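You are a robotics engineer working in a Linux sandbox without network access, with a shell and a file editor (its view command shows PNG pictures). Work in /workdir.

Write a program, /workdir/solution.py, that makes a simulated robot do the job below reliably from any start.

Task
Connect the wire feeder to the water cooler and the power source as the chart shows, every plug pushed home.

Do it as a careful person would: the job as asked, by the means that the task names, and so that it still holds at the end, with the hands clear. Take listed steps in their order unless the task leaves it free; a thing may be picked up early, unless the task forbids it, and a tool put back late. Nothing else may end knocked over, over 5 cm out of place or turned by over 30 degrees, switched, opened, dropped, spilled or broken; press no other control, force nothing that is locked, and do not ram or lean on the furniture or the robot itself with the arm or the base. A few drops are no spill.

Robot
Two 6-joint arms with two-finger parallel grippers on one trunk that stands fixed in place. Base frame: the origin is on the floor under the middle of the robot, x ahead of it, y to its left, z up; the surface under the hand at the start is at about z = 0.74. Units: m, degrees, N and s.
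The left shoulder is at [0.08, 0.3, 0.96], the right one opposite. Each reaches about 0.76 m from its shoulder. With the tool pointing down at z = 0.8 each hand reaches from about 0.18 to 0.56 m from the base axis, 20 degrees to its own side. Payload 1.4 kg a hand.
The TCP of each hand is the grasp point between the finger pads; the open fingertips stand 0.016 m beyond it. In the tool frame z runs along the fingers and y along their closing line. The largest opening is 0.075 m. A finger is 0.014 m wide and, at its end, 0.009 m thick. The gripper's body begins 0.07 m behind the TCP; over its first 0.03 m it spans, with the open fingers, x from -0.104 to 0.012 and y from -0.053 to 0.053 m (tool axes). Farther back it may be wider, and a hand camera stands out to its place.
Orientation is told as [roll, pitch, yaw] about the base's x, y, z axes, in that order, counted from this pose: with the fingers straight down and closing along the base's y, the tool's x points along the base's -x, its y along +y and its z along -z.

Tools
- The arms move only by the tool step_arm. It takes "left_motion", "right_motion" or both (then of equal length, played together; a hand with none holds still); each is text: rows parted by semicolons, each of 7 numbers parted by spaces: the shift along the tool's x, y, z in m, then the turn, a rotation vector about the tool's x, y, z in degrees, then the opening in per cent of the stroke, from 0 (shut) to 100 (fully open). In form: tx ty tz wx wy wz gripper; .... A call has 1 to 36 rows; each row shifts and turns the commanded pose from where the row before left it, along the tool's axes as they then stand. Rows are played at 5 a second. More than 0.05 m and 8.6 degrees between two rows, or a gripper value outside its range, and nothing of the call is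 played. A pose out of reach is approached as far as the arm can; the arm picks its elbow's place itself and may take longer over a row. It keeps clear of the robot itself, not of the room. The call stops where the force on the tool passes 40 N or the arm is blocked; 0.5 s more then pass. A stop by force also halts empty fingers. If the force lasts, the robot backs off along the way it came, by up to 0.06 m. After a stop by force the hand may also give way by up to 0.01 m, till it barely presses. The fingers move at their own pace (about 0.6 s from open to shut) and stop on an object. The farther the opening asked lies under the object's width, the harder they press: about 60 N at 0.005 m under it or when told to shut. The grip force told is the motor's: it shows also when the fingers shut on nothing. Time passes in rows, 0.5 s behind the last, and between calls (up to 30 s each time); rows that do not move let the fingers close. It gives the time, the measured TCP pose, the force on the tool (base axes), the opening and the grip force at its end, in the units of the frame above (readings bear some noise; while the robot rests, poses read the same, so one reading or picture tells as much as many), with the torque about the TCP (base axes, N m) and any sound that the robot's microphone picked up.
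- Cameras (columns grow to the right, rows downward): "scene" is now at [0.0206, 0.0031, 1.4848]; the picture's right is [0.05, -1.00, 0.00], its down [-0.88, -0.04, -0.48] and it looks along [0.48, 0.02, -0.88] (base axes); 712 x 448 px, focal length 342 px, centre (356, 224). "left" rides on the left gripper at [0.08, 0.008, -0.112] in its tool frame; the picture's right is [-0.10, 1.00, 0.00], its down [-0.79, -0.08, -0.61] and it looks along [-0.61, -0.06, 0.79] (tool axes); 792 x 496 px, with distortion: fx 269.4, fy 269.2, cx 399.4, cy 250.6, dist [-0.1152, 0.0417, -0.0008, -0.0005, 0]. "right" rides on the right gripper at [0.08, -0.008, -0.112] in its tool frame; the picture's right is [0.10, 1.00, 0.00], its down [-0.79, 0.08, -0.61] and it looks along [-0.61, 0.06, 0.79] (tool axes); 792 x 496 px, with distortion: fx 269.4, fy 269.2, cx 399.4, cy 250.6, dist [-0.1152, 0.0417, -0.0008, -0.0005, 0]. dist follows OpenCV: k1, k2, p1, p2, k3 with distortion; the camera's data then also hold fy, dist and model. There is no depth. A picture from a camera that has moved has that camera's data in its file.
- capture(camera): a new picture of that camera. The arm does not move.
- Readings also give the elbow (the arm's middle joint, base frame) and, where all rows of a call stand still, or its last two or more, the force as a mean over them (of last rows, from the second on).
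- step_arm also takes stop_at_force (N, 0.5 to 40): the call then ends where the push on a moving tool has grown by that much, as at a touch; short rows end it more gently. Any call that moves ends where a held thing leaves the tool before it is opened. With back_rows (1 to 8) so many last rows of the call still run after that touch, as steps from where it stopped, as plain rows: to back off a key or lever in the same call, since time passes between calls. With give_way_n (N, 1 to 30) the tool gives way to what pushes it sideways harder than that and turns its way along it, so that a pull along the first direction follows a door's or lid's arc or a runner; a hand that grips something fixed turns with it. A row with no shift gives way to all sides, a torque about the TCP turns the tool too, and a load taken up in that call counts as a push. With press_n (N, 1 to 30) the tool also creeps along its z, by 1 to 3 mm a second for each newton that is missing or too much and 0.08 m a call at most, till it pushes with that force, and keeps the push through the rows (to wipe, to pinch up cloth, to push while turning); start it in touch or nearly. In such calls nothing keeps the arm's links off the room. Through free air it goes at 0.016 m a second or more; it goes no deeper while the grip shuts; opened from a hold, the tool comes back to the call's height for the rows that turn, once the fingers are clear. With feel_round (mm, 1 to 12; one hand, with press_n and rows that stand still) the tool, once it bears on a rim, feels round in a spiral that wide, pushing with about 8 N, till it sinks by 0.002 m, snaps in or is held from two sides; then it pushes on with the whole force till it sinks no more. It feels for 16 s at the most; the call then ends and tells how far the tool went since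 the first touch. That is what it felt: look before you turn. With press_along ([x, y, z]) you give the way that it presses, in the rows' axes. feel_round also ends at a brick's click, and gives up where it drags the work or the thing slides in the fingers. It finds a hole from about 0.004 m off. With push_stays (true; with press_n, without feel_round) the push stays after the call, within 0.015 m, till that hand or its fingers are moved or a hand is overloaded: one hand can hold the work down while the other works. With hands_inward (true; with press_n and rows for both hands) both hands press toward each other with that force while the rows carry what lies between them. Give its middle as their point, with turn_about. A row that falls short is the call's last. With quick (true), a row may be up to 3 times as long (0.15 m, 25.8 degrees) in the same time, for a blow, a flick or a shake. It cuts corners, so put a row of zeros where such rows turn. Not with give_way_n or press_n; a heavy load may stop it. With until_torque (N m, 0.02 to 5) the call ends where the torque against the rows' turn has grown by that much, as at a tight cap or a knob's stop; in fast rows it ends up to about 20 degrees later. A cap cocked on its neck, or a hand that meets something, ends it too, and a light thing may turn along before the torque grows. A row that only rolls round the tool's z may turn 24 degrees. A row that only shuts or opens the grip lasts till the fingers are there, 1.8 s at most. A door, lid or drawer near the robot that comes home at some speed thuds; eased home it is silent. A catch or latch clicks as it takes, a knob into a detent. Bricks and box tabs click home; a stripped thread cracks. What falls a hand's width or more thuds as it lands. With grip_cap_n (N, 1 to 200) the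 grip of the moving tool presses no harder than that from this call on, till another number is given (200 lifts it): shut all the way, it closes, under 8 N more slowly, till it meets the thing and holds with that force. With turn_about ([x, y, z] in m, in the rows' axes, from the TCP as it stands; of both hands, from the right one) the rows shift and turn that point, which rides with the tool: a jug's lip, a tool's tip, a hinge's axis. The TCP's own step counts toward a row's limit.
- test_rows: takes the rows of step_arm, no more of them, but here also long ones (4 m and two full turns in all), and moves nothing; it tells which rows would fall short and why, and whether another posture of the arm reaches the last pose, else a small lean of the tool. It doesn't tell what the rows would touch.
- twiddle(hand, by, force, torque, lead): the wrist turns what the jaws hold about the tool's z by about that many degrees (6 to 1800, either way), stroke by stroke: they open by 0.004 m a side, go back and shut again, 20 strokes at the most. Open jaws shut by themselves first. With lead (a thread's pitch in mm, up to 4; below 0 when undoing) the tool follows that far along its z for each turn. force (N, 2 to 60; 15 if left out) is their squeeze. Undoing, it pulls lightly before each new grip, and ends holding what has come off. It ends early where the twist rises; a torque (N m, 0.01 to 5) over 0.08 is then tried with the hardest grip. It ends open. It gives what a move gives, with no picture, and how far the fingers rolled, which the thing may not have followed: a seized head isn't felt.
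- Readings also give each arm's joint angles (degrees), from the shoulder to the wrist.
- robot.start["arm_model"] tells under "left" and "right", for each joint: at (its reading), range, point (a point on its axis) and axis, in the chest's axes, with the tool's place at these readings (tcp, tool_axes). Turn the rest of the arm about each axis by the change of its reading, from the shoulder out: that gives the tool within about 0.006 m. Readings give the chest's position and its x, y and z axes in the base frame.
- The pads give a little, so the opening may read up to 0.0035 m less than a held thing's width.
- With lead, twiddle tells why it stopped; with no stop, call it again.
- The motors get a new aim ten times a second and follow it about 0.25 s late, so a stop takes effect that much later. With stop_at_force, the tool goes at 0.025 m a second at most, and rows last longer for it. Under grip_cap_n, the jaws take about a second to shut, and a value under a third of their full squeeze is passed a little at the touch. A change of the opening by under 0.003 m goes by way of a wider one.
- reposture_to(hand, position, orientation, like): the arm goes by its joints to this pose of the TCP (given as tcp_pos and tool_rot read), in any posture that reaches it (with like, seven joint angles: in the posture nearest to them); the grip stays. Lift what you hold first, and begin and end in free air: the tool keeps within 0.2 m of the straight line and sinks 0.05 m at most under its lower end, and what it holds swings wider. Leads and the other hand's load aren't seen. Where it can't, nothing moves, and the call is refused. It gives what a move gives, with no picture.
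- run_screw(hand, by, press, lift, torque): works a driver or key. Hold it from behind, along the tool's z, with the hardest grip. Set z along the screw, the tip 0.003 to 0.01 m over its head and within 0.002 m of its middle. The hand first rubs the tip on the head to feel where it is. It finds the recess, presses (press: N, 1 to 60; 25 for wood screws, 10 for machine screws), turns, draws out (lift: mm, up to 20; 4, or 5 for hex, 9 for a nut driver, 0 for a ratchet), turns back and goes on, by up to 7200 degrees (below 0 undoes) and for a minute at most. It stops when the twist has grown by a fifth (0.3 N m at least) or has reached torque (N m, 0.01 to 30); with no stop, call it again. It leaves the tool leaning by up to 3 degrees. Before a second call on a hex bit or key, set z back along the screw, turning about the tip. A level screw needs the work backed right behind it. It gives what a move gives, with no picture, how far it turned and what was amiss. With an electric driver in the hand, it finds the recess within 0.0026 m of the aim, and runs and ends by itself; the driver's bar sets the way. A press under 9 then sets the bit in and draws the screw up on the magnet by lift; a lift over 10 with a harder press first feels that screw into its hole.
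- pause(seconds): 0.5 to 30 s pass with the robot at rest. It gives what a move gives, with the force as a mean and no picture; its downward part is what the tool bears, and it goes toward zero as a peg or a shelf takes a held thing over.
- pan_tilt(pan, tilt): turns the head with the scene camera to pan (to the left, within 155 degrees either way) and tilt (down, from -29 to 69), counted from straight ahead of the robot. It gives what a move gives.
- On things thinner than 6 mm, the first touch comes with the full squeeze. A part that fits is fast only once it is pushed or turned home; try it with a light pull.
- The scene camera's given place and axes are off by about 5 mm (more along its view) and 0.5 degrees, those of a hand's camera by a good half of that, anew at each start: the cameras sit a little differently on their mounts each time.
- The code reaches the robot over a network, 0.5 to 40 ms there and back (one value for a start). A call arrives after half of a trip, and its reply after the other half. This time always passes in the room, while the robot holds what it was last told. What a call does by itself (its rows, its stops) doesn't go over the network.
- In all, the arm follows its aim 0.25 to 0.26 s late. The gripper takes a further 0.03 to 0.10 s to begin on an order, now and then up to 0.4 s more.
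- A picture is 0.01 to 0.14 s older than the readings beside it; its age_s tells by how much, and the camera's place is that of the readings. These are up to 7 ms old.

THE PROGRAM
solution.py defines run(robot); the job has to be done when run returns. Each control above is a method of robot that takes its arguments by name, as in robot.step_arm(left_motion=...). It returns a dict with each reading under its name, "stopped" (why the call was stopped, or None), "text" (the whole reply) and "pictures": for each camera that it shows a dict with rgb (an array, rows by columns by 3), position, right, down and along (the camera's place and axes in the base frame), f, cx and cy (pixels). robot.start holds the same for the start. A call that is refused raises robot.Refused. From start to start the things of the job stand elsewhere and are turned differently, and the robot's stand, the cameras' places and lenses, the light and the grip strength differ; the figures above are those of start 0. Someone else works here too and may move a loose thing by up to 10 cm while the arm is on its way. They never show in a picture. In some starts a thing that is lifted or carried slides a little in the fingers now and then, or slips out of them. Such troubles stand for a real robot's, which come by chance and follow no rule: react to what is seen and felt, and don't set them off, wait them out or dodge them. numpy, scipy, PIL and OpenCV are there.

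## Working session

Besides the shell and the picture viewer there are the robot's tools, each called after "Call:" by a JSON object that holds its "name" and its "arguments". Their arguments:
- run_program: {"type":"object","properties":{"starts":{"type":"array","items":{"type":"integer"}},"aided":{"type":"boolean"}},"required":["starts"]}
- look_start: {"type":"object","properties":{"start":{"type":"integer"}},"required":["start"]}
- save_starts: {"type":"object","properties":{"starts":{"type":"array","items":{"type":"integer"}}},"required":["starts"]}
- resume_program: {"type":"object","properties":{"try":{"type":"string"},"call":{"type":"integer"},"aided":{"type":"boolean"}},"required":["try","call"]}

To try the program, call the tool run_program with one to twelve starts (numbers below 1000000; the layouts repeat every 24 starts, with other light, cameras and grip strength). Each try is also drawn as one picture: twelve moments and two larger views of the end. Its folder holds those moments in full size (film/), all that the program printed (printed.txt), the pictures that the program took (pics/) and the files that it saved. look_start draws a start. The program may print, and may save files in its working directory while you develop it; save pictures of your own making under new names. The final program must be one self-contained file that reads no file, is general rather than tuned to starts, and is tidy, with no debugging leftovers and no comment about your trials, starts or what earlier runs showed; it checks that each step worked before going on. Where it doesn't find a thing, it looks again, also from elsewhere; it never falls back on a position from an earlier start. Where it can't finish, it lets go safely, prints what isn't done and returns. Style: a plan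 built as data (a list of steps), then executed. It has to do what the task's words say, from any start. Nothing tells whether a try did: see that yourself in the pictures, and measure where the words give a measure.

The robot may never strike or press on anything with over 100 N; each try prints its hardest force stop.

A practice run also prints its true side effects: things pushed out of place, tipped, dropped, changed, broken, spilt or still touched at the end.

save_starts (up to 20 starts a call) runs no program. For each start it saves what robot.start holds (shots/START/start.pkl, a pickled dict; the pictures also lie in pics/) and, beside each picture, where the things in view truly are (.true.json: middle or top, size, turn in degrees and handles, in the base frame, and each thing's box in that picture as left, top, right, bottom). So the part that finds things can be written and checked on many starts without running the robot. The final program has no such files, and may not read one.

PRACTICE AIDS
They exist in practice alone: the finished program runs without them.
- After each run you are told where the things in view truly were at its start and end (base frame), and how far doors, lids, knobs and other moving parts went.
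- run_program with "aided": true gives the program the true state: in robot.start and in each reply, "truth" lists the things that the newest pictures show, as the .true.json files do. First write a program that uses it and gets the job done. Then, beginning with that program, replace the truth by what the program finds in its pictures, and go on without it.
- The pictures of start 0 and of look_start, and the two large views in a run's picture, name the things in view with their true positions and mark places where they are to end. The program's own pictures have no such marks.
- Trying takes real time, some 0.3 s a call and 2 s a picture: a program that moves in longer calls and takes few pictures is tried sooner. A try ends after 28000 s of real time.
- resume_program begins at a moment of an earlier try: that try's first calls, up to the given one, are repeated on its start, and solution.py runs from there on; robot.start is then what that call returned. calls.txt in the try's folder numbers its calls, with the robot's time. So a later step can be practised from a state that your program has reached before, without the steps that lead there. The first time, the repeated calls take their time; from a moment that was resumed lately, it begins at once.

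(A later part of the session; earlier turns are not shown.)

```bash
cd /workdir; wc -l src/*.py; cat src/p6*.py
```

```text
   322 src/p1_model.py
   200 src/p2_view.py
   259 src/p3_calib.py
   328 src/p4_leads.py
   280 src/p5_motion.py
   435 src/p6_holds.py
   653 src/p7_job.py
  2477 total
# ------------------------------------------------------------------------------ choosing holds

ENOUGH_ROOM = 0.002
PLENTY_OF_ROOM = 0.014
TRUNK_MARGIN = 0.01  # the robot itself keeps its hands at least so far from its trunk
HIGH_MIDDLE = np.array([0.29, 0.0, 1.155])  # where a lead is held between both hands, over everything
DOWNWARD = Pose(np.zeros(3), spin(1, np.pi / 2))


def grasp(spine, radius, lean, roll):
    """The tool that holds a lying lead there, with a fingertip on the bench, and the tool lifted from there."""
    axes = tool_axes(spine.heading, lean, roll)
    upward = (spin(2, spine.heading) @ spin(0, roll))[..., 2]
    height = 0.003 * np.abs(axes[..., 2, 0]) + (radius + 0.003) * np.abs(axes[..., 2, 1]) - 0.017 * axes[..., 2, 2]
    tool = Pose(spine.at + ((TABLE + height - spine.at[..., 2]) / upward[..., 2])[..., None] * upward, axes)
    return tool, tool.moved(0.065 * upward - 0.012 * spine.ahead)


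def open_for(radius):
    return 2 * radius + 0.013


@dataclass
class Hold:
    """A way to hold one end of a lead, so far behind the plug's tip: ready for a socket, or just so as to move it.

    The spine is the pose on the lead between the fingers, with x toward the tip. The hand faces the same way unless it is
    flipped. The cable is what there is of it between the hold and the lead's other plug. The plug is in the tool's frame.
    """
    side: str
    colour: str
    behind: float
    radius: float
    lean: float
    flip: float = 0.0
    roll: float = 0.0
    cable: float = CABLE_LENGTH
    sighting: Sighting = None
    spine: Pose = None
    merit: float = 0.0
    ready: bool = False
    plug: Pose = None
    width: float = 0.0
    pushes: int = 0

    @property
    def lead(self):
        return LEADS[self.colour]

    @property
    def machine(self):
        return machine_for(self.colour, self.side)

    def tools_at(self, spine, roll=None):
        return grasp(spine @ level(0, 0, 0, self.flip), self.radius, self.lean, self.roll if roll is None else roll)

    @property
    def in_hand(self):
        """The spine in the tool's frame."""
        spine = level(0, 0, TABLE + self.radius, 0)
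        return self.tools_at(spine, 0.0)[0].inverse() @ spine

    def outlet(self, spine):
        """Where the cable sets out toward the lead's other end."""
        return spine @ level(min(self.behind - self.lead.length, 0), 0, 0, np.pi)

    @property
    def hanging_length(self):
        return self.cable + self.lead.length

    @property
    def load(self):
        tip = self.in_hand.points([(min(self.behind, 0.12), 0, 0)])
        return np.vstack([self.outlet(self.in_hand).points([(STIFF_END, 0, 0)]), tip])


def ready_hold(side, colour):
    lead = LEADS[colour]
    return Hold(side, colour, lead.hold_at, lead.radius, lead.lean, ready=True)


def machine_for(colour, side):
    """Each hand serves that one of a lead's two machines which stands more to its side."""
    machines = [name for name in MACHINES if name in dict(CHART[colour])]
    return machines[side == "right"]


def tether_length(cable):
    return cable - 2 * STIFF_END - 0.02


def station(calibration, side):
    """Where a plug's tip is best laid by the arm on that side: out at the end of the row of machines, pointing away."""
    if side == "left":
        return calibration.front @ level(-0.19, bench_end(calibration) - 0.03, 0, np.pi / 2)
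    return calibration.front @ level(-0.18, -0.5, 0, -np.pi / 2)


def bench_end(calibration):
    return (calibration.front.inverse() @ calibration.panel("cooler")).at[1] + WALL


def off_the_bench(calibration, points):
    """How far points lie outside the free strip between the machines and the bench's edge."""
    return Box(calibration.front, (-0.22, -0.62, -1), (-0.07, bench_end(calibration) - 0.02, 1)).distance(points).clip(0)


def nominal_plug(lead):
    """Where a plug lies in the tool's frame when it is held ready."""
    tool, _ = grasp(level(0, 0, TABLE + lead.radius, 0), lead.radius, lead.lean, 0.0)
    return tool.inverse() @ level(lead.hold_at, 0, TABLE + lead.radius, 0)


def room_to_grasp(room, tools, radius):
    opening = open_for(np.max(radius))
    return np.minimum(np.minimum(*(room.clearance_at(tool, opening) for tool in tools)), PLENTY_OF_ROOM)


def crowding(room, bench, lead, spine, radius, tool):
    """How much other leads are in the way of a hand that comes down on this one, counted as a loss of room."""
    beside = grid((-0.006, 0.002, 0.01), (-0.012, -0.006, 0.006, 0.012))
    beside = beside + np.asarray(radius)[..., None, None] * np.sign(beside) * [0, 1]
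    camera = tool @ level(*GRIPPER_BALLS[-1, :3], 0)
    under_camera = bench.clutter(lead, Pose(camera.at, spine.axes), grid((-0.012, 0, 0.012), (-0.016, -0.008, 0, 0.008, 0.016)))
    return (0.018 * bench.clutter(lead, spine, beside) + 0.008 * under_camera * (camera.at[..., 2] < TABLE + 0.045)
            + 0.5 * (0.005 - room.gap_to_loops(tool, hand_balls(0.03))).clip(0, 0.05))


def plug_crowding(bench, lead, plug):
    """The same for other leads that a plug rests on or against."""
    return 0.012 * bench.clutter(lead, plug, grid(-lead.length * np.linspace(0, 1.2, 7), np.linspace(-1, 1, 5) * (lead.radius + 0.003)))


def plugging_pose(room, lead, socket, held):
    """The socket, rolled about its axis so that the hand has most room. If the hand would meet the panel, it is also tipped."""
    rolls, tips = grid(np.arange(-50, 51, 5), (0, 2, 4)).T * DEG
    mouths = socket @ Pose(np.zeros(3), spin(0, rolls) @ spin(1, -tips))
    gap = np.min([room.clearance_at(mouths.moved(depth * socket.ahead) @ held.inverse(), opening)
                  for depth, opening in ((lead.pin, open_for(lead.radius)), (-0.04, 2 * lead.radius))], 0)
    gap[overstretched(room.calibration.joints(room.side, mouths.moved(0.04 * socket.ahead) @ held.inverse()))] = -1
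    return mouths[np.argmax(np.minimum(gap, 0.008) + 2 * np.minimum(gap - 0.003, 0) - 0.005 * np.abs(rolls) - 0.12 * tips)]


def moving_holds(room, colour, sighting):
    """The holds for hoisting a lead or for laying its end elsewhere."""
    lead = LEADS[colour]
    on_body = sighting.behind < lead.body[1] - 0.004
    usable = np.flatnonzero(sighting.shown & (on_body | (sighting.behind > lead.length + 0.015)))
    usable = np.r_[usable[:10], usable[10:24:2]]
    index, flip, lean, roll = grid(usable, (0, np.pi), np.arange(-20, 41, 20) * DEG, np.arange(-30, 31, 15) * DEG).T
    index = index.astype(int)
    spine, behind = sighting.spine[index], sighting.behind[index]
    radius = np.where(on_body, lead.radius, lead.cable_radius)[index]
    tools = grasp(spine @ level(0, 0, 0, flip), radius, lean, roll)
    gap = room_to_grasp(room, tools, radius)
    under_loop = np.minimum.accumulate(room.across_to_loops(sighting.spine, [0, 0.03]))[index] < 0.012
    merit = (gap - 0.03 * roll ** 2 - 0.005 * np.abs(roll) - 0.002 * np.abs(lean) - 0.05 * behind - 0.1 * (behind - 0.14).clip(0)
             - 0.015 * under_loop - crowding(room, sighting.bench, lead, spine, radius, tools[0]))
    pinches = on_body[index] | (np.abs(roll) < 20 * DEG)
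    balls = hand_balls(open_for(lead.radius))
    allowed = (TRUNK[0].distance(tools[0].points(balls[:, :3])) - balls[:, 3]).min(1) > TRUNK_MARGIN
    cable = CABLE_LENGTH - (behind - lead.length).clip(0)
    return [Hold(room.side, colour, behind[i], radius[i], lean[i], flip[i], roll[i], cable[i], sighting, spine[i], merit[i])
            for i in np.flatnonzero(pinches & allowed & (gap > ENOUGH_ROOM))]


def raking_poses(spine):
    """The tool poses by which the fingertips come down behind a cable beside the trunk and draw it out: above, behind, before."""
    behind = Pose(spine.at * [1, 1, 0] + [-0.016, 0, TABLE + 0.018], tool_axes(0, -30 * DEG))
    return behind.moved([0.04, 0, 0.06]), behind, behind.moved([0.09, 0, 0])


def places_to_rake(room, lead, sighting):
    """Each place where an arm can rake a cable out from beside the trunk, as (merit, side, spine). The outermost is the best."""
    spine = sighting.spine
    gap = np.min([room.clearance_at(tools, STROKE) for tools in raking_poses(spine)], 0).clip(max=PLENTY_OF_ROOM)
    beside_trunk = (TRUNK[0].distance(spine.at + 0.08 * UP) < 0.05) & (np.abs(spine.ahead[:, 1]) > 0.8)
    usable = sighting.shown & (sighting.behind > lead.length + 0.02) & beside_trunk & (gap > ENOUGH_ROOM)
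    return [(gap[i] + 0.1 * abs(spine.at[i, 1]), room.side, spine[i]) for i in np.flatnonzero(usable)]


def askew(lead, plug):
    """Whether a held plug lies too far from its place in the fingers to be pushed."""
    error = nominal_plug(lead).inverse() @ plug
    return abs(error.ahead[2]) > np.sin(8.5 * DEG) or abs(error.points([(-lead.hold_at, 0, 0)])[0, 2]) > 0.009


def room_to_hover(room, hold, tools):
    """What there is of room for a hand that holds an end over the bench, as a merit."""
    tips = tools.points(hold.load)[:, 1]
    gap = np.min([room.clearance_at(tools, 2 * hold.radius)] + [box.distance(tips) - 0.01 for box in room.firm], 0)
    balls = np.vstack([hand_balls(2 * hold.radius), np.column_stack([hold.load, [0.01, 0.01]])])
    soft_gap = room.gap_to_loops(tools, balls)
    return np.where(gap > 0.008, np.minimum(gap, 0.02), -1) + np.minimum(soft_gap, 0.01) + 2 * np.minimum(soft_gap, 0)


def room_to_lay(room, bench, hold, spines, roll):
    """What there is of room on the bench for the hand and the end that it lays down, as a merit."""
    tools = hold.tools_at(spines, roll)
    gap = room_to_grasp(room, tools, hold.radius)
    tips = spines @ level(min(hold.behind, 0.2), 0, 0, 0)
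    return (np.where(gap > ENOUGH_ROOM, gap / 2, -1) - crowding(room, bench, hold.lead, spines, hold.radius, tools[0]) / 2
            - (0.02 - np.min([box.distance(tips.at) for box in room.firm], 0)).clip(0) - plug_crowding(bench, hold.lead, tips))


def place_to_lay(room, bench, hold, wanted):
    """The spine and the roll for laying a held end down where there is room, as near as may be to a wanted spine."""
    calibration = room.calibration
    dx, dy, swing = grid(np.arange(-0.3, 0.081, 0.02), np.arange(-0.16, 0.161, 0.02), np.arange(-60, 61, 10) * DEG).T
    spines = level(*wanted.at[:2], TABLE + hold.radius, wanted.heading) @ level(dx, dy, 0, swing)
    plugs = spines @ level(min(hold.behind, 0.2), 0, 0, 0)
    roll, ease = room.least_turn((0, -20, 20), lambda roll: hold.tools_at(spines, roll)[0])
    merit = (-0.06 * np.abs(dx) - 0.04 * np.abs(dy) - 0.012 * np.abs(swing) + ease
             - 0.4 * (off_the_bench(calibration, plugs.at) + off_the_bench(calibration, spines.at))
             - 0.6 * (0.035 - room.across_to_loops(plugs, np.arange(-0.12, 0.01, 0.03))).clip(0))
    keep = np.argsort(0.012 * RANDOM.uniform(size=len(merit)) - merit)[:600]
    spines, plugs, roll = spines[keep], plugs[keep], roll[keep]
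    merit = (merit[keep] + room_to_lay(room, bench, hold, spines, roll)
             - 0.02 * bench.clutter(hold.lead, plugs, grid(np.arange(-0.16, 0.01, 0.02), np.arange(-0.03, 0.031, 0.006))))
    best = np.argmax(merit)
    if merit[best] < -0.5:
        raise Setback("there is no place to lay it down")
    return spines[best], roll[best]


def holding_pose(room, hold, outlets, merit, coming_from=None):
    """The tool pose, with room and at ease, that puts a held end's outlet at the best of these poses.

    A ready hold's camera is beside the cable, which is to droop away from it. Coming from given joint angles, the wrist is
    not to turn by more than its straight way allows.
    """
    tools = outlets @ hold.outlet(hold.in_hand).inverse()
    q = room.calibration.joints(room.side, tools)
    cramped = 0.03 * (-15 * DEG - q[:, 1]).clip(0) + 0.08 * (np.abs(q[:, 4] - np.pi / 2) - 50 * DEG).clip(0)
    merit = merit + np.minimum(room.leeway(q), 0.055) - ~room.reaches(tools) - cramped
    if hold.ready:
        merit += 0.06 * outlets.axes[:, 2, 2].clip(max=0)
    if coming_from is not None:
        merit -= 0.05 * (np.abs(q - coming_from)[:, 3:] - 80 * DEG).clip(0).sum(1)
    keep = np.argsort(-merit)[:600]
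    merit = merit[keep] + RANDOM.uniform(0, 0.002, len(keep)) + room_to_hover(room, hold, tools[keep])
    if merit.max() < -0.5:
        raise Setback(f"there is no room for the {room.side} hand with its end")
    return tools[keep[np.argmax(merit)]]


def following_pose(room, hold, far):
    """Where a hand can hold its end at ease while the cable runs to it from a far outlet."""
    back, left, height, heading = grid(np.arange(0.1, 0.29, 0.02), np.arange(-0.66, 0.61, 0.02), (0.07, 0.1, 0.13, 0.16),
                                       np.arange(-120, 121, 10) * DEG).T
    spines = room.calibration.front @ level(-back, left, TABLE + height - SOCKET_ROW, heading)
    own = hold.outlet(spines)
    chord = own.at - far.at
    leaving, arriving = (wrapped(heading - np.arctan2(chord[:, 1], chord[:, 0])) for heading in (far.heading, spines.heading))
    at_ease = 0.95 * hold.cable * (1 - (2 * leaving ** 2 - leaving * arriving + 2 * arriving ** 2) / 30)
    stretch = np.linalg.norm(chord + STIFF_END * (own.ahead - far.ahead), axis=1) - tether_length(hold.cable)
    crossed = SIDES[room.side] * chord[:, 1] < 0
    merit = (-0.3 * np.abs(np.linalg.norm(chord, axis=1) - at_ease) - (stretch > -0.005) - crossed - 0.1 * height
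             - 0.012 * (leaving ** 2 + leaving * arriving + arriving ** 2) - 0.2 * off_the_bench(room.calibration, spines.at))
    keep = np.argsort(-merit)[:12000]
    return holding_pose(room, hold, own[keep], merit[keep])


def attitudes(dips):
    """Poses at the origin whose x points every way at these dips (degrees), with every roll about it."""
    heading, dip, roll = grid(np.arange(0, 360, 15), dips, np.arange(0, 360, 15)).T * DEG
    return Pose(np.zeros(3), spin(2, heading) @ spin(1, dip) @ spin(0, roll))


def taking_poses(lead, plugs):
    """The tool poses by which a hand comes up to a hanging plug from the side of its z: afar, to either side, near, and holding it."""
    return [plugs @ Pose(MM * np.array([-up, aside, out]), spin(1, swing * DEG)) @ nominal_plug(lead).inverse()
            for up, aside, out, swing in ((40, 0, 85, 20), (25, 45, 65, 12), (25, -45, 65, 12), (10, 0, 40, 6), (0, 0, 0, 0))]


def clear_of_cable(lead, plug, cable):
    """The pose from which to hold a hanging plug: its own, tipped so that the hand's camera does not push a bent cable."""
    grip = plug @ level(-lead.hold_at, 0, 0, 0)
    passing = (grip.inverse() @ cable).points([(-0.12, 0, 0)])[0]
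    return grip @ Pose(np.zeros(3), spin(1, np.clip(passing[2] / -passing[0], 0, 3 * DEG))) @ level(lead.hold_at, 0, 0, 0)


def room_to_take(room, lead, plugs):
    """What there is of room for a hand that comes up to hanging plugs. It counts for less where a dark one shows against the trunk.

    There is none where the wrist is rolled inward, since it would wind up the cable when it rolls back.
    """
    poses = taking_poses(lead, plugs)
    gap = np.min([room.clearance_at(tools, 0.05) for tools in poses], 0).clip(max=0.04)
    if lead.look == "dark":
        eyes = poses[0].points(GRIPPER_BALLS[-1:, :3])
        rays = plugs.points(grid((-0.08, -0.04, 0), (-0.025, 0.025), [0])) - eyes
        gap = np.minimum(gap, 0.04 - 0.03 * np.isfinite(TRUNK[0].hit_by(eyes, rays)).mean(1) ** 0.5)
    return np.where(SIDES[room.side] * room.calibration.joints(room.side, poses[-1])[:, 5] > 0, gap, -1)


def eased(room, lead, plug):
    """A hanging plug that a hand is about to take, rolled a little about its axis if the arm would be cramped."""
    rolls = np.arange(-20, 21, 2) * DEG
    plugs = plug @ Pose(np.zeros(3), spin(0, rolls))
    return plugs[np.argmax(room.clearance_at(taking_poses(lead, plugs)[-1], 0.05).clip(max=0.015) - 0.01 * np.abs(rolls))]


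def facing(room, lead, plug):
    """A hanging plug, rolled about its axis so that its z points to the side from which a hand can best take it."""
    rolls = np.arange(-180, 180, 4) * DEG
    plugs = plug @ Pose(np.zeros(3), spin(0, rolls))
    gap = room_to_take(room, lead, plugs)
    if gap.max() < ENOUGH_ROOM:
        raise Setback("the hanging plug is out of reach")
    return plugs[np.argmax(np.where(gap < ENOUGH_ROOM, -1, gap - 0.004 * np.abs(rolls)))]


def hanging_spot(room, lead, misses):
    """Where a plug is best hung up for this arm to take it: over the middle of the bench, and facing the hand.

    After each miss it is another place.
    """
    way, front = SIDES[room.side], room.calibration.front
    back, aside, heading = grid(np.arange(0.11, 0.22, 0.02), np.arange(-0.1, 0.3, 0.03), np.arange(40, 150, 5) * DEG).T
    plugs = front @ level(-back, way * aside, TABLE + 0.14 - SOCKET_ROW, 0)
    plugs = level(*plugs.at.T, way * heading) @ DOWNWARD
    merit = (room_to_take(room, lead, plugs) + distances(plugs.at, room.loops).min(1).clip(max=0.05)
             - 0.1 * np.abs(back - 0.16) - 0.1 * np.abs(plugs.at[:, 1]) + RANDOM.uniform(0, 0.003 + 0.01 * misses, len(back)))
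    return plugs[np.argmax(merit)]


def hoisting_pose(room, hold, spot, coming_from=None):
    """Where a hand holds its end so that the other plug hangs at a spot, with the cable bending away from the hand that is to
    take it there. If this hand keeps its hold, the two holds are to twist the cable little."""
    outlets = attitudes((0, 20, 40, 50, 60, 75))
    outlets = outlets.moved(spot.at - dangling(outlets, hold.hanging_length).at[-1])
    sideways = outlets.ahead * [1, 1, 0]
    merit = 0.015 * (sideways @ spot.axes[:, 2]).clip(max=0) - 0.01 * np.linalg.norm(sideways, axis=1)
    if hold.ready:
        hand_side = outlets.heading - np.arctan2(outlets.axes[:, 2, 1], outlets.axes[:, 2, 2])
        merit += 0.01 * SIDES[hold.side] * wrapped(hand_side - np.pi) + 0.12 * outlets.axes[:, 2, 2].clip(max=0.6)
    return holding_pose(room, hold, outlets, merit, coming_from)


def shedding_pose(room, hold, outlet, spot, way):
    """Where a hand holds a hanging lead rolled so far to one side that the cable falls off its camera."""
    outlets = attitudes((0, 20, 40))
    outlets = outlets.moved(spot.at - dangling(outlets, hold.hanging_length).at[-1])
    return holding_pose(room, hold, outlets, 0.2 * way * outlets.axes[:, 2, 1] + 0.02 * outlets.ahead @ outlet.ahead)


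def shifted_pose(room, hold, outlet, shift):
    """Where a hand holds its end so that the hanging lead is shifted by so much, or by as much as can be."""
    steps = grid(np.linspace(0, 1, 6), np.linspace(0, 1, 6), np.arange(-20, 21, 10) * DEG)
    shifts = steps[:, [0, 0, 1]] * shift
    outlets = Pose(outlet.at + shifts, spin(2, steps[:, 2]) @ outlet.axes)
    return holding_pose(room, hold, outlets, -0.5 * np.linalg.norm((shift - shifts) * [1, 1, 0.5], axis=1) - 0.05 * np.abs(steps[:, 2]))


def by_trunk(hold):
    """Whether the rest of a lead lay so near the trunk, when it was picked up, that its far plug could catch under it."""
    rest = hold.sighting.spine.at[hold.sighting.behind > hold.behind]
    return rest[len(rest) // 2:, 0].min() < TRUNK[0].high[0] + 0.055


def by_machines(calibration, hold):
    """Whether a lead lay so near a machine's foot, when it was picked up, that it could hook under the machine."""
    return min(box.distance(hold.sighting.course).min() for box in calibration.boxes(())) < 0.012


def drawing_pose(room, hold, coming_from):
    """Where a hand drags its end low over the bench, onward and into the open, so that the rest of the lead follows it there."""
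    front = room.calibration.front
    start = front.inverse() @ hold.spine
    way = np.copysign(1, start.ahead[1])
    back, onward, swing, roll = grid(np.arange(0.06, 0.21, 0.02), np.arange(-0.09, 0.34, 0.03), np.arange(-50, 51, 10) * DEG,
                                     np.arange(-40, 41, 20) * DEG).T
    spines = front @ level(-back, start.at[1] + way * onward, TABLE + 0.06 - SOCKET_ROW, way * np.pi / 2 + swing)
    spines = spines @ Pose(np.zeros(3), spin(0, roll))
    merit = (0.15 * onward - 0.4 * np.abs(back - (0.1 if by_trunk(hold) else 0.16)) - 0.015 * (np.abs(swing) + np.abs(roll))
             - off_the_bench(room.calibration, spines.points([(min(hold.behind, 0.2), 0, 0)])[:, 0]))
    return holding_pose(room, hold, hold.outlet(spines), merit, coming_from)


def lifting_pose(room, hold, outlet, foot, leeway, coming_from):
    """Where a hand holds a lead that it has just lifted off the bench. Its foot hangs at a place, or is shifted by some of a leeway."""
    outlets = attitudes((0, 20, 40, 60, 75))
    share = RANDOM.uniform(size=len(outlets.at))
    outlets = outlets.moved(foot + share[:, None] * leeway - dangling(outlets, hold.hanging_length).at[-1])
    return holding_pose(room, hold, outlets, 0.01 * outlets.ahead @ outlet.ahead - 0.1 * share * np.linalg.norm(leeway), coming_from)


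def rising_pose(room, hold, outlet, coming_from):
    """Where a hand first hoists a lead that it has drawn out: right there, so that the far plug comes after it and away from the trunk."""
    front = room.calibration.front
    held = front.inverse() @ outlet
    way = np.copysign(1, held.ahead[1])
    foot = front.points([(-0.11, held.at[1] + 0.1 * way, TABLE + 0.06 - SOCKET_ROW)])[0]
    return lifting_pose(room, hold, outlet, foot, 0.25 * way * front.axes[:, 1], coming_from)


def leaving_pose(room, hold, outlet, spot, coming_from):
    """Where a hand first hoists a lead, if loops lie over it on its way to the spot: short of them. Else None."""
    front = room.calibration.front
    held, wanted = (front.inverse() @ outlet).at[1], (front.inverse() @ spot).at[1]
    way = np.sign(held - wanted)
    loops = way * front.inverse().points(room.loops[1:])[:, 1]
    between = loops[(loops > way * wanted) & (loops < way * held)]
    if len(between) == 0:
        return None
    toward_hand = way * front.axes[:, 1]
    foot = spot.at - 0.05 * UP + (between.max() - way * wanted + 0.07) * toward_hand
    return lifting_pose(room, hold, outlet, foot, 0.15 * toward_hand, coming_from)


def lowering_poses(room, hold, outlet, goal):
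    """Poses by which a hand sets a hanging lead's foot down before the machines and then leans the lead toward a goal."""
    front = room.calibration.front
    foot = front.points([(-0.12, front.inverse().points([outlet.at])[0, 1], TABLE - SOCKET_ROW)])[0]
    for angle in np.array([0, 20, 45]) * DEG:
        slope = np.sin(angle) * unit((goal.at - foot) * [1, 1, 0]) + np.cos(angle) * UP
        outlets = attitudes((0, 20, 40, 60))
        outlets = outlets.moved(foot + (hold.hanging_length - 0.24) * slope - dangling(outlets, 0.2).at[-1])
        yield holding_pose(room, hold, outlets, 0.03 * outlets.axes[:, 2, 2] - 0.05 * outlets.ahead @ slope)


def spread_pose(room, hold, cable):
    """Where a hand holds its end when the lead sags between both hands."""
    inward = np.array([0, -SIDES[hold.side], 0])
    outlets = attitudes((0, 20, 40)).moved(HIGH_MIDDLE - 0.38 * cable * inward)
    return holding_pose(room, hold, outlets, 0.04 * outlets.ahead @ unit(inward - 0.4 * UP))


def releasing_pose(room, hold, far, cable, coming_from):
    """Where a hand can let go of its end so that it hangs still from a far outlet."""
    end = dangling(far, cable - 0.015)[-1]
    outlets = attitudes((-30, -45, -60, -75, -89))
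    outlets = outlets.moved(end.at + 0.06 * (-end.ahead - outlets.ahead))
    return holding_pose(room, hold, outlets, -0.05 * outlets.ahead @ end.ahead, coming_from)
```

```bash
cd /workdir; cat src/p7*.py | head -420
```

```text
# ------------------------------------------------------------------------------ the job

STILL = level(0, 0, 0, 0)
MOVES, SEARCHES = 24, 3
STROKES = (7, 14)  # how often a plug feels for its socket, after a first look at it and after a second
FLEX = 0.0003  # how far an arm bends, unknown to its readings, for each newton
PUSHES = ((7, 0.0006), (13, 0.0015), (20, 0.003), (26, 0.003), (31, 0.003), (35, 0.003))  # newtons, and the depth they must reach
PULLS = (4, 10, 16, 21, 26, 30, 34, 37)
INWARD = np.array([MM, 0, 0])
WIGGLE = 2 * DEG * np.array([(1, 0), (0, 1), (-1, 0), (0, -1), (0, 0)])


class Push:
    """Feels for a socket with a held plug, and pushes it home. Places are those of its tip in the socket's frame."""

    def __init__(self, job, hold, mouth):
        self.job, self.body, self.side, self.mouth, self.plug = job, job.body, hold.side, mouth, hold.plug
        self.deepest = hold.lead.pin + 0.006
        self.frame = level(*mouth.at, mouth.heading)
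        self.likeliest = MM * np.array([0, 0.5 + 0.7 * SIDES[hold.side], 0])
        self.wind_up = np.zeros(3)
        self.lag = STILL

    @property
    def tip(self):
        return (self.frame.inverse() @ self.job.tool(self.side) @ self.plug).at

    @property
    def clicked(self):
        return "snap" in self.body.heard

    def tool_at(self, place, tilt=(0, 0)):
        return self.mouth.moved(self.frame.axes @ place).nudged([0, 0, 0, 0, *tilt]) @ self.plug.inverse()

    def command(self, place, force=0, tilt=(0, 0)):
        """What keeps the soft wrist at a place while the tip bears on with a force."""
        q = backward(self.side, self.job.as_read(self.side, self.tool_at(place + self.wind_up, tilt)))
        tips = forward(self.side, q + 1e-5 * np.vstack([np.zeros(6), np.eye(6)])).points([self.plug.at])[:, 0]
        torque = (tips[1:] - tips[0]) / 1e-5 @ self.mouth.ahead * force
        return forward(self.side, q + torque / JOINT_STIFFNESS) @ self.lag

    def play(self, *commands):
        self.body.play({self.side: commands}, pace=0.2)

    def run_up(self, place):
        """Draws back and comes slowly up to a place, so that the joints' friction always acts the same way."""
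        back = np.r_[place[0] - 0.005, self.tip[1:]]
        self.play(self.command(back), *(self.command(place - short * INWARD) for short in (8, 8, 6.5, 5, 3.5, 2, 1, 0)))
        self.wind_up += 0.7 * (place - self.tip)

    def find_rim(self):
        """Touches the socket beside its hole. Returns how deep that is."""
        beside = self.likeliest + [0, -0.007 * SIDES[self.side], 0.002]
        self.job.settle(self.side, self.tool_at(beside - 16 * INWARD))
        self.lag = self.body.read[self.side].inverse() @ self.body.aim[self.side]
        self.run_up(beside - 8 * INWARD)
        for depth in range(-5, 10, 2):
            self.play(self.command(beside + (depth - 1) * INWARD), self.command(beside + depth * INWARD))
            if self.tip[0] < (depth - 2.3) * MM:
                break
        force = PUSHES[0][0]
        self.play(self.command(self.tip + INWARD, force / 2), self.command(self.tip + 2 * INWARD, force))
        return self.tip[0] - FLEX * force

    def drive(self, rim):
        """Pushes ever harder, as long as the plug seems to be in the hole, till it clicks. Returns how deep it has gone."""
        entry = self.tip
        depth = entry[0] - rim
        for force, least in PUSHES:
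            last = -1
            while last + 0.001 < depth < self.deepest and not self.clicked:
                place = self.tip + 2 * INWARD + 0.25 * (entry - self.tip) * [0, 1, 1]
                rising = [self.command(place - INWARD, force - 3)] if last < 0 else []
                self.play(*rising, *(self.command(place, force, tilt) for tilt in (WIGGLE if force > 30 else WIGGLE[-1:])))
                last, depth = depth, self.tip[0] - FLEX * force - rim
            if depth < least:
                break
        return depth

    def pull(self, rim):
        """Pulls ever harder till the plug is out of the hole. Returns whether it is."""
        for force in PULLS:
            if self.tip[0] + FLEX * force > rim:
                self.play(self.command(self.tip - 3 * INWARD, -force), self.command(self.tip - 4 * INWARD, -force))
        return self.tip[0] < rim + 0.004

    def run(self, strokes):
        rim = self.find_rim()
        spots = MM * grid([0], np.arange(-10, 10.1, 0.5), np.arange(-10, 10.1, 0.5))
        across_fingers = (spots - self.likeliest) @ self.frame.axes.T @ self.mouth.axes
        chance = (1 + np.square(across_fingers / [1, 0.004, 0.0055]).sum(1)) ** -2
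        for _ in range(strokes):
            aim = spots[np.argmax(chance)] + [rim, 0, 0.0007]
            self.run_up(aim - 3 * INWARD)
            self.play(*(self.command(aim + depth * INWARD) for depth in (-2, -1, 0, 1)))
            touch = self.tip
            depth = self.drive(rim)
            if self.clicked:
                return self.play(self.command(np.r_[rim + depth, touch[1:]]))
            if depth > PUSHES[-1][1]:
                self.pull(rim)
                raise Setback("the plug did not click home")
            apart = np.square(spots - touch)[:, 1:].sum(1)
            chance *= 1 - 0.95 * np.exp(-apart / 0.002 ** 2)
            chance *= 1 - 0.5 * np.exp(-np.square(spots + [0, 0, 0.0007] - aim)[:, 1:].sum(1) / 0.001 ** 2)
            if depth > PUSHES[0][1]:
                chance *= 0.2 + np.exp(-apart / 0.003 ** 2)
        raise Setback("the plug did not find the socket")


class Job:
    def __init__(self, robot):
        self.robot = robot
        self.body = Body(robot)
        mounts = {side: self.body.read[side].inverse() @ View(side, robot.start["pictures"][side]).read for side in SIDES}
        self.calibration = Calibration(self.body.read, mounts)
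        self.drift = {side: STILL for side in SIDES}
        self.mounted = set()
        self.arms = []
        self.seated = []
        self.holds = {}
        self.tried = []
        self.misses = self.searches = self.snags = 0
        self.way_out = {}

    # --- seeing

    def view(self, camera, picture=None):
        """A picture with its pose, its looks and the robot marked in it."""
        view = View(camera, picture or self.robot.capture(camera=camera)["pictures"][camera])
        if camera in SIDES and camera not in self.mounted and self.body.opening[camera] > STROKE - 0.002:
            if self.calibration.fit_mount(view, STROKE):
                self.mounted.add(camera)
        view.pose = self.calibration.camera(view)
        for side in SIDES:
            if side == camera:
                view.mark_hand(self.calibration.mount[side], self.body.opening[side])
            else:
                centres, radii = self.balls(side)
                view.mark_balls(centres, radii + 0.008)
        view.mark_trunk()
        view.classify()
        return view

    def look(self, camera, picture=None, wide=False, machine=None):
        """A picture that has also been used to correct the calibration, and to see whether a machine has been nudged."""
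        view = self.view(camera, picture)
        if camera == "scene" and not self.holds:
            self.calibration.find_machines(view)
        view.anchored = self.calibration.update(view, view.robot, wide)
        if camera in SIDES and not view.anchored:
            view.anchored = self.calibration.update(view, view.robot, wide=True)
        if machine and self.calibration.follow(view, machine):
            view.anchored = self.calibration.update(view, view.robot)
        if camera in SIDES:
            self.drift[camera] = view.pose @ self.calibration.camera(view).inverse()
        return view

    def bench(self, camera):
        return Bench(self.look(camera), self.calibration, self.seated)

    def lookout(self, side, wanted):
        """The pose with room for an arm that comes nearest to the wanted (back, left, heading, lean) at the feeder."""
        places = grid(np.arange(0.1, 0.25, 0.03), np.arange(-0.48, 0.49, 0.04), wanted[2] + np.arange(-40, 41, 20) * DEG,
                      np.array([10, 28, 47]) * DEG)
        back, left, heading, lean = places.T
        spots = self.calibration.panel("feeder") @ level(-back, left, 0.11 - 0.06 * lean, heading)
        tools = Pose(spots.at, tool_axes(spots.heading, lean))
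        gap = self.room(side).clearance_at(tools, STROKE)
        merit = np.minimum(gap, 0.035) - np.abs(places - wanted) @ [0.05, 0.02, 0.01, 0.01]
        best = np.argmax(np.where(gap > 0.02, merit, -1))
        return (tools[best], merit[best]) if gap[best] > 0.02 else (None, -1)

    def benches(self):
        """The bench as the head sees it, then as a hand sees it toward the left and toward the right."""
        yield self.bench("scene")
        for way in SIDES.values():
            lookouts = {side: self.lookout(side, (0.17, -0.05 * way, 90 * DEG * way, 28 * DEG)) for side in self.arms}
            side = max(lookouts, key=lambda side: lookouts[side][1])
            if lookouts[side][0] is not None:
                self.go({side: lookouts[side][0]})
                bench = self.bench(side)
                self.park(side)
                yield bench

    # --- moving

    def joints(self, side):
        return self.calibration.true_joints(side, self.body.read[side])

    def balls(self, side):
        return self.calibration.balls(side, self.joints(side), self.body.opening[side])

    def tool(self, side):
        return self.drift[side] @ self.calibration.true_tool(side, self.body.read[side])

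    def as_read(self, side, tool):
        return self.calibration.read_tool(side, self.drift[side].inverse() @ tool)

    def room(self, side, alone=False):
        far = other(side)
        if alone:
            return Room(side, self.calibration, self.seated)
        return Room(side, self.calibration, self.seated, self.balls(far), self.hanging(far).at if list(self.holds) == [far] else -UP)

    def room_beside(self, side, far_tool):
        """An arm's room when the other arm's tool is at a pose."""
        far = other(side)
        return Room(side, self.calibration, self.seated, self.calibration.balls(far, self.calibration.joints(far, far_tool), 0.03))

    def anchor(self, colour):
        """Where the cable leaves the lead's seated plug, if there is one."""
        return next((socket_outlet(self.calibration, *end) for end in self.seated if end[0] == colour), None)

    def outlet(self, side):
        return self.holds[side].outlet(self.tool(side) @ self.holds[side].in_hand)

    def hanging(self, side):
        """Poses along the lead that hangs from this hand, down to the tip of its other plug."""
        return dangling(self.outlet(side), self.holds[side].hanging_length)

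    @property
    def cable(self):
        """How much cable there is between the hands, or between one hand and the other plug."""
        return CABLE_LENGTH + sum(hold.cable - CABLE_LENGTH for hold in self.holds.values())

    def go(self, goals, pace=1.0):
        """Takes one arm or both by a clear way to tool poses."""
        goal = np.array([self.calibration.joints(side, tool) for side, tool in goals.items()])
        if overstretched(goal).any():
            raise Setback("a place is out of reach")
        movers = [Mover(self.room(side, alone=len(goals) == 2), max(self.body.opening[side], self.body.grip[side]),
                        self.holds[side].load if side in self.holds else np.zeros((0, 3))) for side in goals]
        ties = []
        for side in set(goals) & set(self.holds):
            ties = [self.anchor(self.holds[side].colour), *(self.outlet(far) for far in self.holds if far not in goals)]
        ties = [tie.points([(STIFF_END, 0, 0)])[0] for tie in ties if tie]
        route = Router(movers, ties, tether_length(self.cable)).route(np.array([self.joints(side) for side in goals]), goal)
        self.drift.update({side: STILL for side in goals})
        self.body.move({side: forward(side, self.calibration.read_joints(side, route[:, i])) for i, side in enumerate(goals)},
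                       pace=pace, rest=1)
        for side in goals:
            if np.linalg.norm(self.body.read[side].at - self.body.aim[side].at) > 0.025 + 0.015 * len(goals):
                raise Setback(f"the {side} arm fell short")

    def glide(self, side, *tools, pace=0.5, **options):
        self.body.move({side: [self.as_read(side, tool) for tool in tools]}, pace=pace, **options)

    def settle(self, side, tool, within=0.0007):
        """Glides to a pose, and makes up for what the soft joints leave short."""
        for _ in range(3):
            self.glide(side, tool, rest=1)
            if not within < np.linalg.norm(self.tool(side).at - tool.at) < 0.008:
                break

    def park(self, side):
        missing = PARKED - self.calibration.read_joints(side, self.joints(side))
        if np.abs(missing).max() > 6 * DEG:
            self.go({side: self.calibration.tool(side, self.joints(side) + missing)})

    # --- choosing what to take

    def open_machines(self, colour):
        return [machine for machine, _ in CHART[colour] if (colour, machine) not in self.seated]

    def worth(self, hold):
        """A hold's merit, less something if it is like one that has been tried, if its plug is in doubt or if it is the other arm's end."""
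        alike = sum(side == hold.side and np.linalg.norm(at - hold.spine.at) < 0.025 for side, at in self.tried)
        inward = max(-SIDES[hold.side] * hold.spine.ahead @ self.calibration.panel("feeder").axes[:, 1], 0)
        return hold.merit - 0.008 * alike * (1 + alike) - (alike > 2) - 0.04 * max(0.5 - hold.sighting.match, 0) - 0.008 * inward

    def choose_hold(self, colour):
        """The best hold on a lead that lies on the bench, or None; and all its ends that were seen.

        While no plug of it can be had, the hands look too.
        """
        best, seen = None, []
        for bench in self.benches():
            ends = bench.ends_or_lost(LEADS[colour])
            holds = [hold for end in ends for side in self.arms for hold in moving_holds(self.room(side), colour, end)]
            best = max(filter(None, [best, *(hold for hold in holds if self.worth(hold) > -0.3)]), key=self.worth, default=None)
            seen += ends
            if best and best.sighting.match > 0:
                break
        return best, seen

    # --- handling leads

    def aim_again(self, hold):
        """The hold, corrected sideways by a look from close behind."""
        bench, lead = self.bench(hold.side), hold.lead
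        if hold.behind > lead.length:
            spine, match = bench.cable_near(lead, hold.spine)
        else:
            plug, match = bench.plug_near(lead, hold.sighting.plug)
            spine = plug @ hold.sighting.plug.inverse() @ hold.spine
        if match > PLUG_MATCH:
            spine = spine.moved((spine.inverse() @ hold.spine).at[0] * spine.ahead)
            if room_to_grasp(self.room(hold.side), hold.tools_at(spine), hold.radius) > -0.001:
                return replace(hold, spine=spine)
        if bench.shows("wood", hold.spine.points(grid(np.linspace(-0.015, 0.015, 7), [0], [0]))).mean() > 0:
            raise Setback("it is not where it was seen")
        return hold

    def touch_down(self, side, tool, above):
        """Lowers the tool to a pose, or till it bears on something."""
        self.way_out[side] = above
        self.glide(side, tool.toward(above, 0.85), tool.toward(above, 0.55), rest=1)
        with suppress(Snag):
            self.glide(side, tool, pace=0.1, stop_at_force=15)

    def close_on(self, hold, plug):
        """Shuts the fingers on a lead whose plug is at this pose, and notes how it then lies between them."""
        self.body.set_grip(hold.side, 0)
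        width = self.body.opening[hold.side]
        if not -0.0045 < width - 2 * hold.radius < 0.002:
            raise Setback("the fingers did not close on it alone")
        plug = self.tool(hold.side).inverse() @ plug
        plug = Pose(plug.at * [1, 0, 1], spin(1, np.arctan2(plug.ahead[0], plug.ahead[2]) - np.pi / 2))
        self.holds[hold.side] = replace(hold, plug=plug, width=width)
        self.misses = self.snags = 0

    def rake(self, lead, ends):
        """If a cable has been seen too near the trunk to be held, draws it out from there."""
        places = [place for end in ends for side in self.arms for place in places_to_rake(self.room(side), lead, end)]
        if not places:
            return
        _, side, spine = max(places, key=lambda place: place[0])
        self.body.grip[side] = STROKE
        self.go({side: raking_poses(spine)[0]})
        spine, shown = self.bench(side).cable_near(lead, spine)
        if shown > PLUG_MATCH:
            above, behind, before = raking_poses(spine)
            self.touch_down(side, behind, above)
            self.glide(side, before, pace=0.2)
            self.way_out[side] = before.moved(0.06 * UP)

    def pick_up(self, colour):
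        hold, ends = self.choose_hold(colour)
        if not hold:
            self.searches += 1
            self.rake(LEADS[colour], ends)
            raise Setback(f"the {colour} lead is not in view and in reach")
        side = hold.side
        self.tried.append((side, hold.spine.at))
        self.body.grip[side] = open_for(hold.radius)
        self.go({side: hold.tools_at(hold.spine)[1]})
        hold = self.aim_again(hold)
        self.touch_down(side, *hold.tools_at(hold.spine))
        self.close_on(hold, hold.spine @ level(hold.behind, 0, 0, 0))
        if by_machines(self.calibration, hold):
            self.way_out[side] = self.tool(side).toward(self.way_out[side], 0.4)
        self.back_away()

    def put_down(self, hold):
        """Lays a held end on the bench: right there if the lead's other plug is seated, else out to the side."""
        side, room = hold.side, self.room(hold.side)
        wanted = self.tool(side) @ hold.in_hand
        if not self.anchor(hold.colour):
            wanted = station(self.calibration, side) @ level(-hold.behind, 0, 0, 0)
        tool, above = hold.tools_at(*place_to_lay(room, self.bench("scene"), hold, wanted))
        hanging = self.outlet(side).at[2] > TABLE + hold.cable
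        for pose in [*(lowering_poses(room, hold, self.outlet(side), above) if hanging else ()), above]:
            self.go({side: pose}, pace=0.5)
        self.touch_down(side, tool.toward(above, 0.04), above)
        del self.holds[side]

    def lift_off(self, hold, spot):
        """Begins to hoist a lead that lies on the bench. Where it could catch, or has caught, it is first drawn into the open."""
        side, room = hold.side, self.room(hold.side)
        could_catch = self.snags or by_trunk(hold)
        if could_catch or by_machines(self.calibration, hold):
            self.go({side: drawing_pose(room, hold, self.joints(side))}, pace=0.5)
        if could_catch:
            self.go({side: rising_pose(room, hold, self.outlet(side), self.joints(side))}, pace=0.5)
        elif tool := leaving_pose(room, hold, self.outlet(side), spot, self.joints(side)):
            self.go({side: tool}, pace=0.5)

    def hoist(self, hold):
        """Lifts a lead by its held end till it hangs free. What lies on it slides off, and so does the cable if it lies on the hand."""
        side, room, outlet = hold.side, self.room(hold.side), self.outlet(hold.side)
        spot = hanging_spot(self.room(other(side), alone=True), hold.lead, self.misses)
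        self.misses += 1
        if hold.ready:
            way = np.copysign(1, outlet.axes[2, 1]) * (-1) ** self.misses
            self.go({side: shedding_pose(room, hold, outlet, spot, way)}, pace=0.5)
        elif hold.sighting and outlet.at[2] < TABLE + hold.cable:
            self.lift_off(hold, spot)
        coming_from = self.joints(side) if self.misses % 2 == 0 and not hold.ready else None
        self.go({side: hoisting_pose(room, hold, spot, coming_from)}, pace=0.5)

    def spread(self):
        """Brings both hands to where the lead sags between them, high over the bench."""
        self.go({side: spread_pose(self.room(side, alone=True), hold, self.cable) for side, hold in self.holds.items()})

    def let_go(self, hold):
        """Of two held ends, lets this one hang from the other."""
        side, keeper = hold.side, self.holds[other(hold.side)]
        self.spread()
        high = hoisting_pose(self.room(keeper.side, alone=True), keeper, hanging_spot(self.room(side, alone=True), hold.lead, 0))
        low = releasing_pose(self.room_beside(side, high), hold, keeper.outlet(high @ keeper.in_hand), self.cable, self.joints(side))
        self.go({keeper.side: high, side: low})
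        del self.holds[side]
        self.body.set_grip(side, STROKE)
        self.glide(side, low.moved(0.07 * (low @ hold.in_hand).axes[:, 2]))

    def watch_hanging(self, side, lead, expected):
        """Finds a hanging plug, and waits till it has stopped swinging."""
        last, seen, unseen = np.zeros(2), expected, 0
        for _ in range(12):
            sight = Sight(self.view(side))
            plug, match = find_hanging(sight, lead, Pose(seen.at, expected.axes), 0.07)
            if match < 2 * PLUG_MATCH:
                plug, match = max((plug, match), find_hanging(sight, lead, expected, 0.15), key=lambda fit: fit[1])
            if match > PLUG_MATCH:
                seen, pixel = plug, sight.view.project(plug.at - lead.length / 2 * plug.ahead)[0]
                if np.linalg.norm(pixel - last) < 2.5:
                    return seen
                last = pixel
            unseen = 0 if match > PLUG_MATCH else unseen + 1
```

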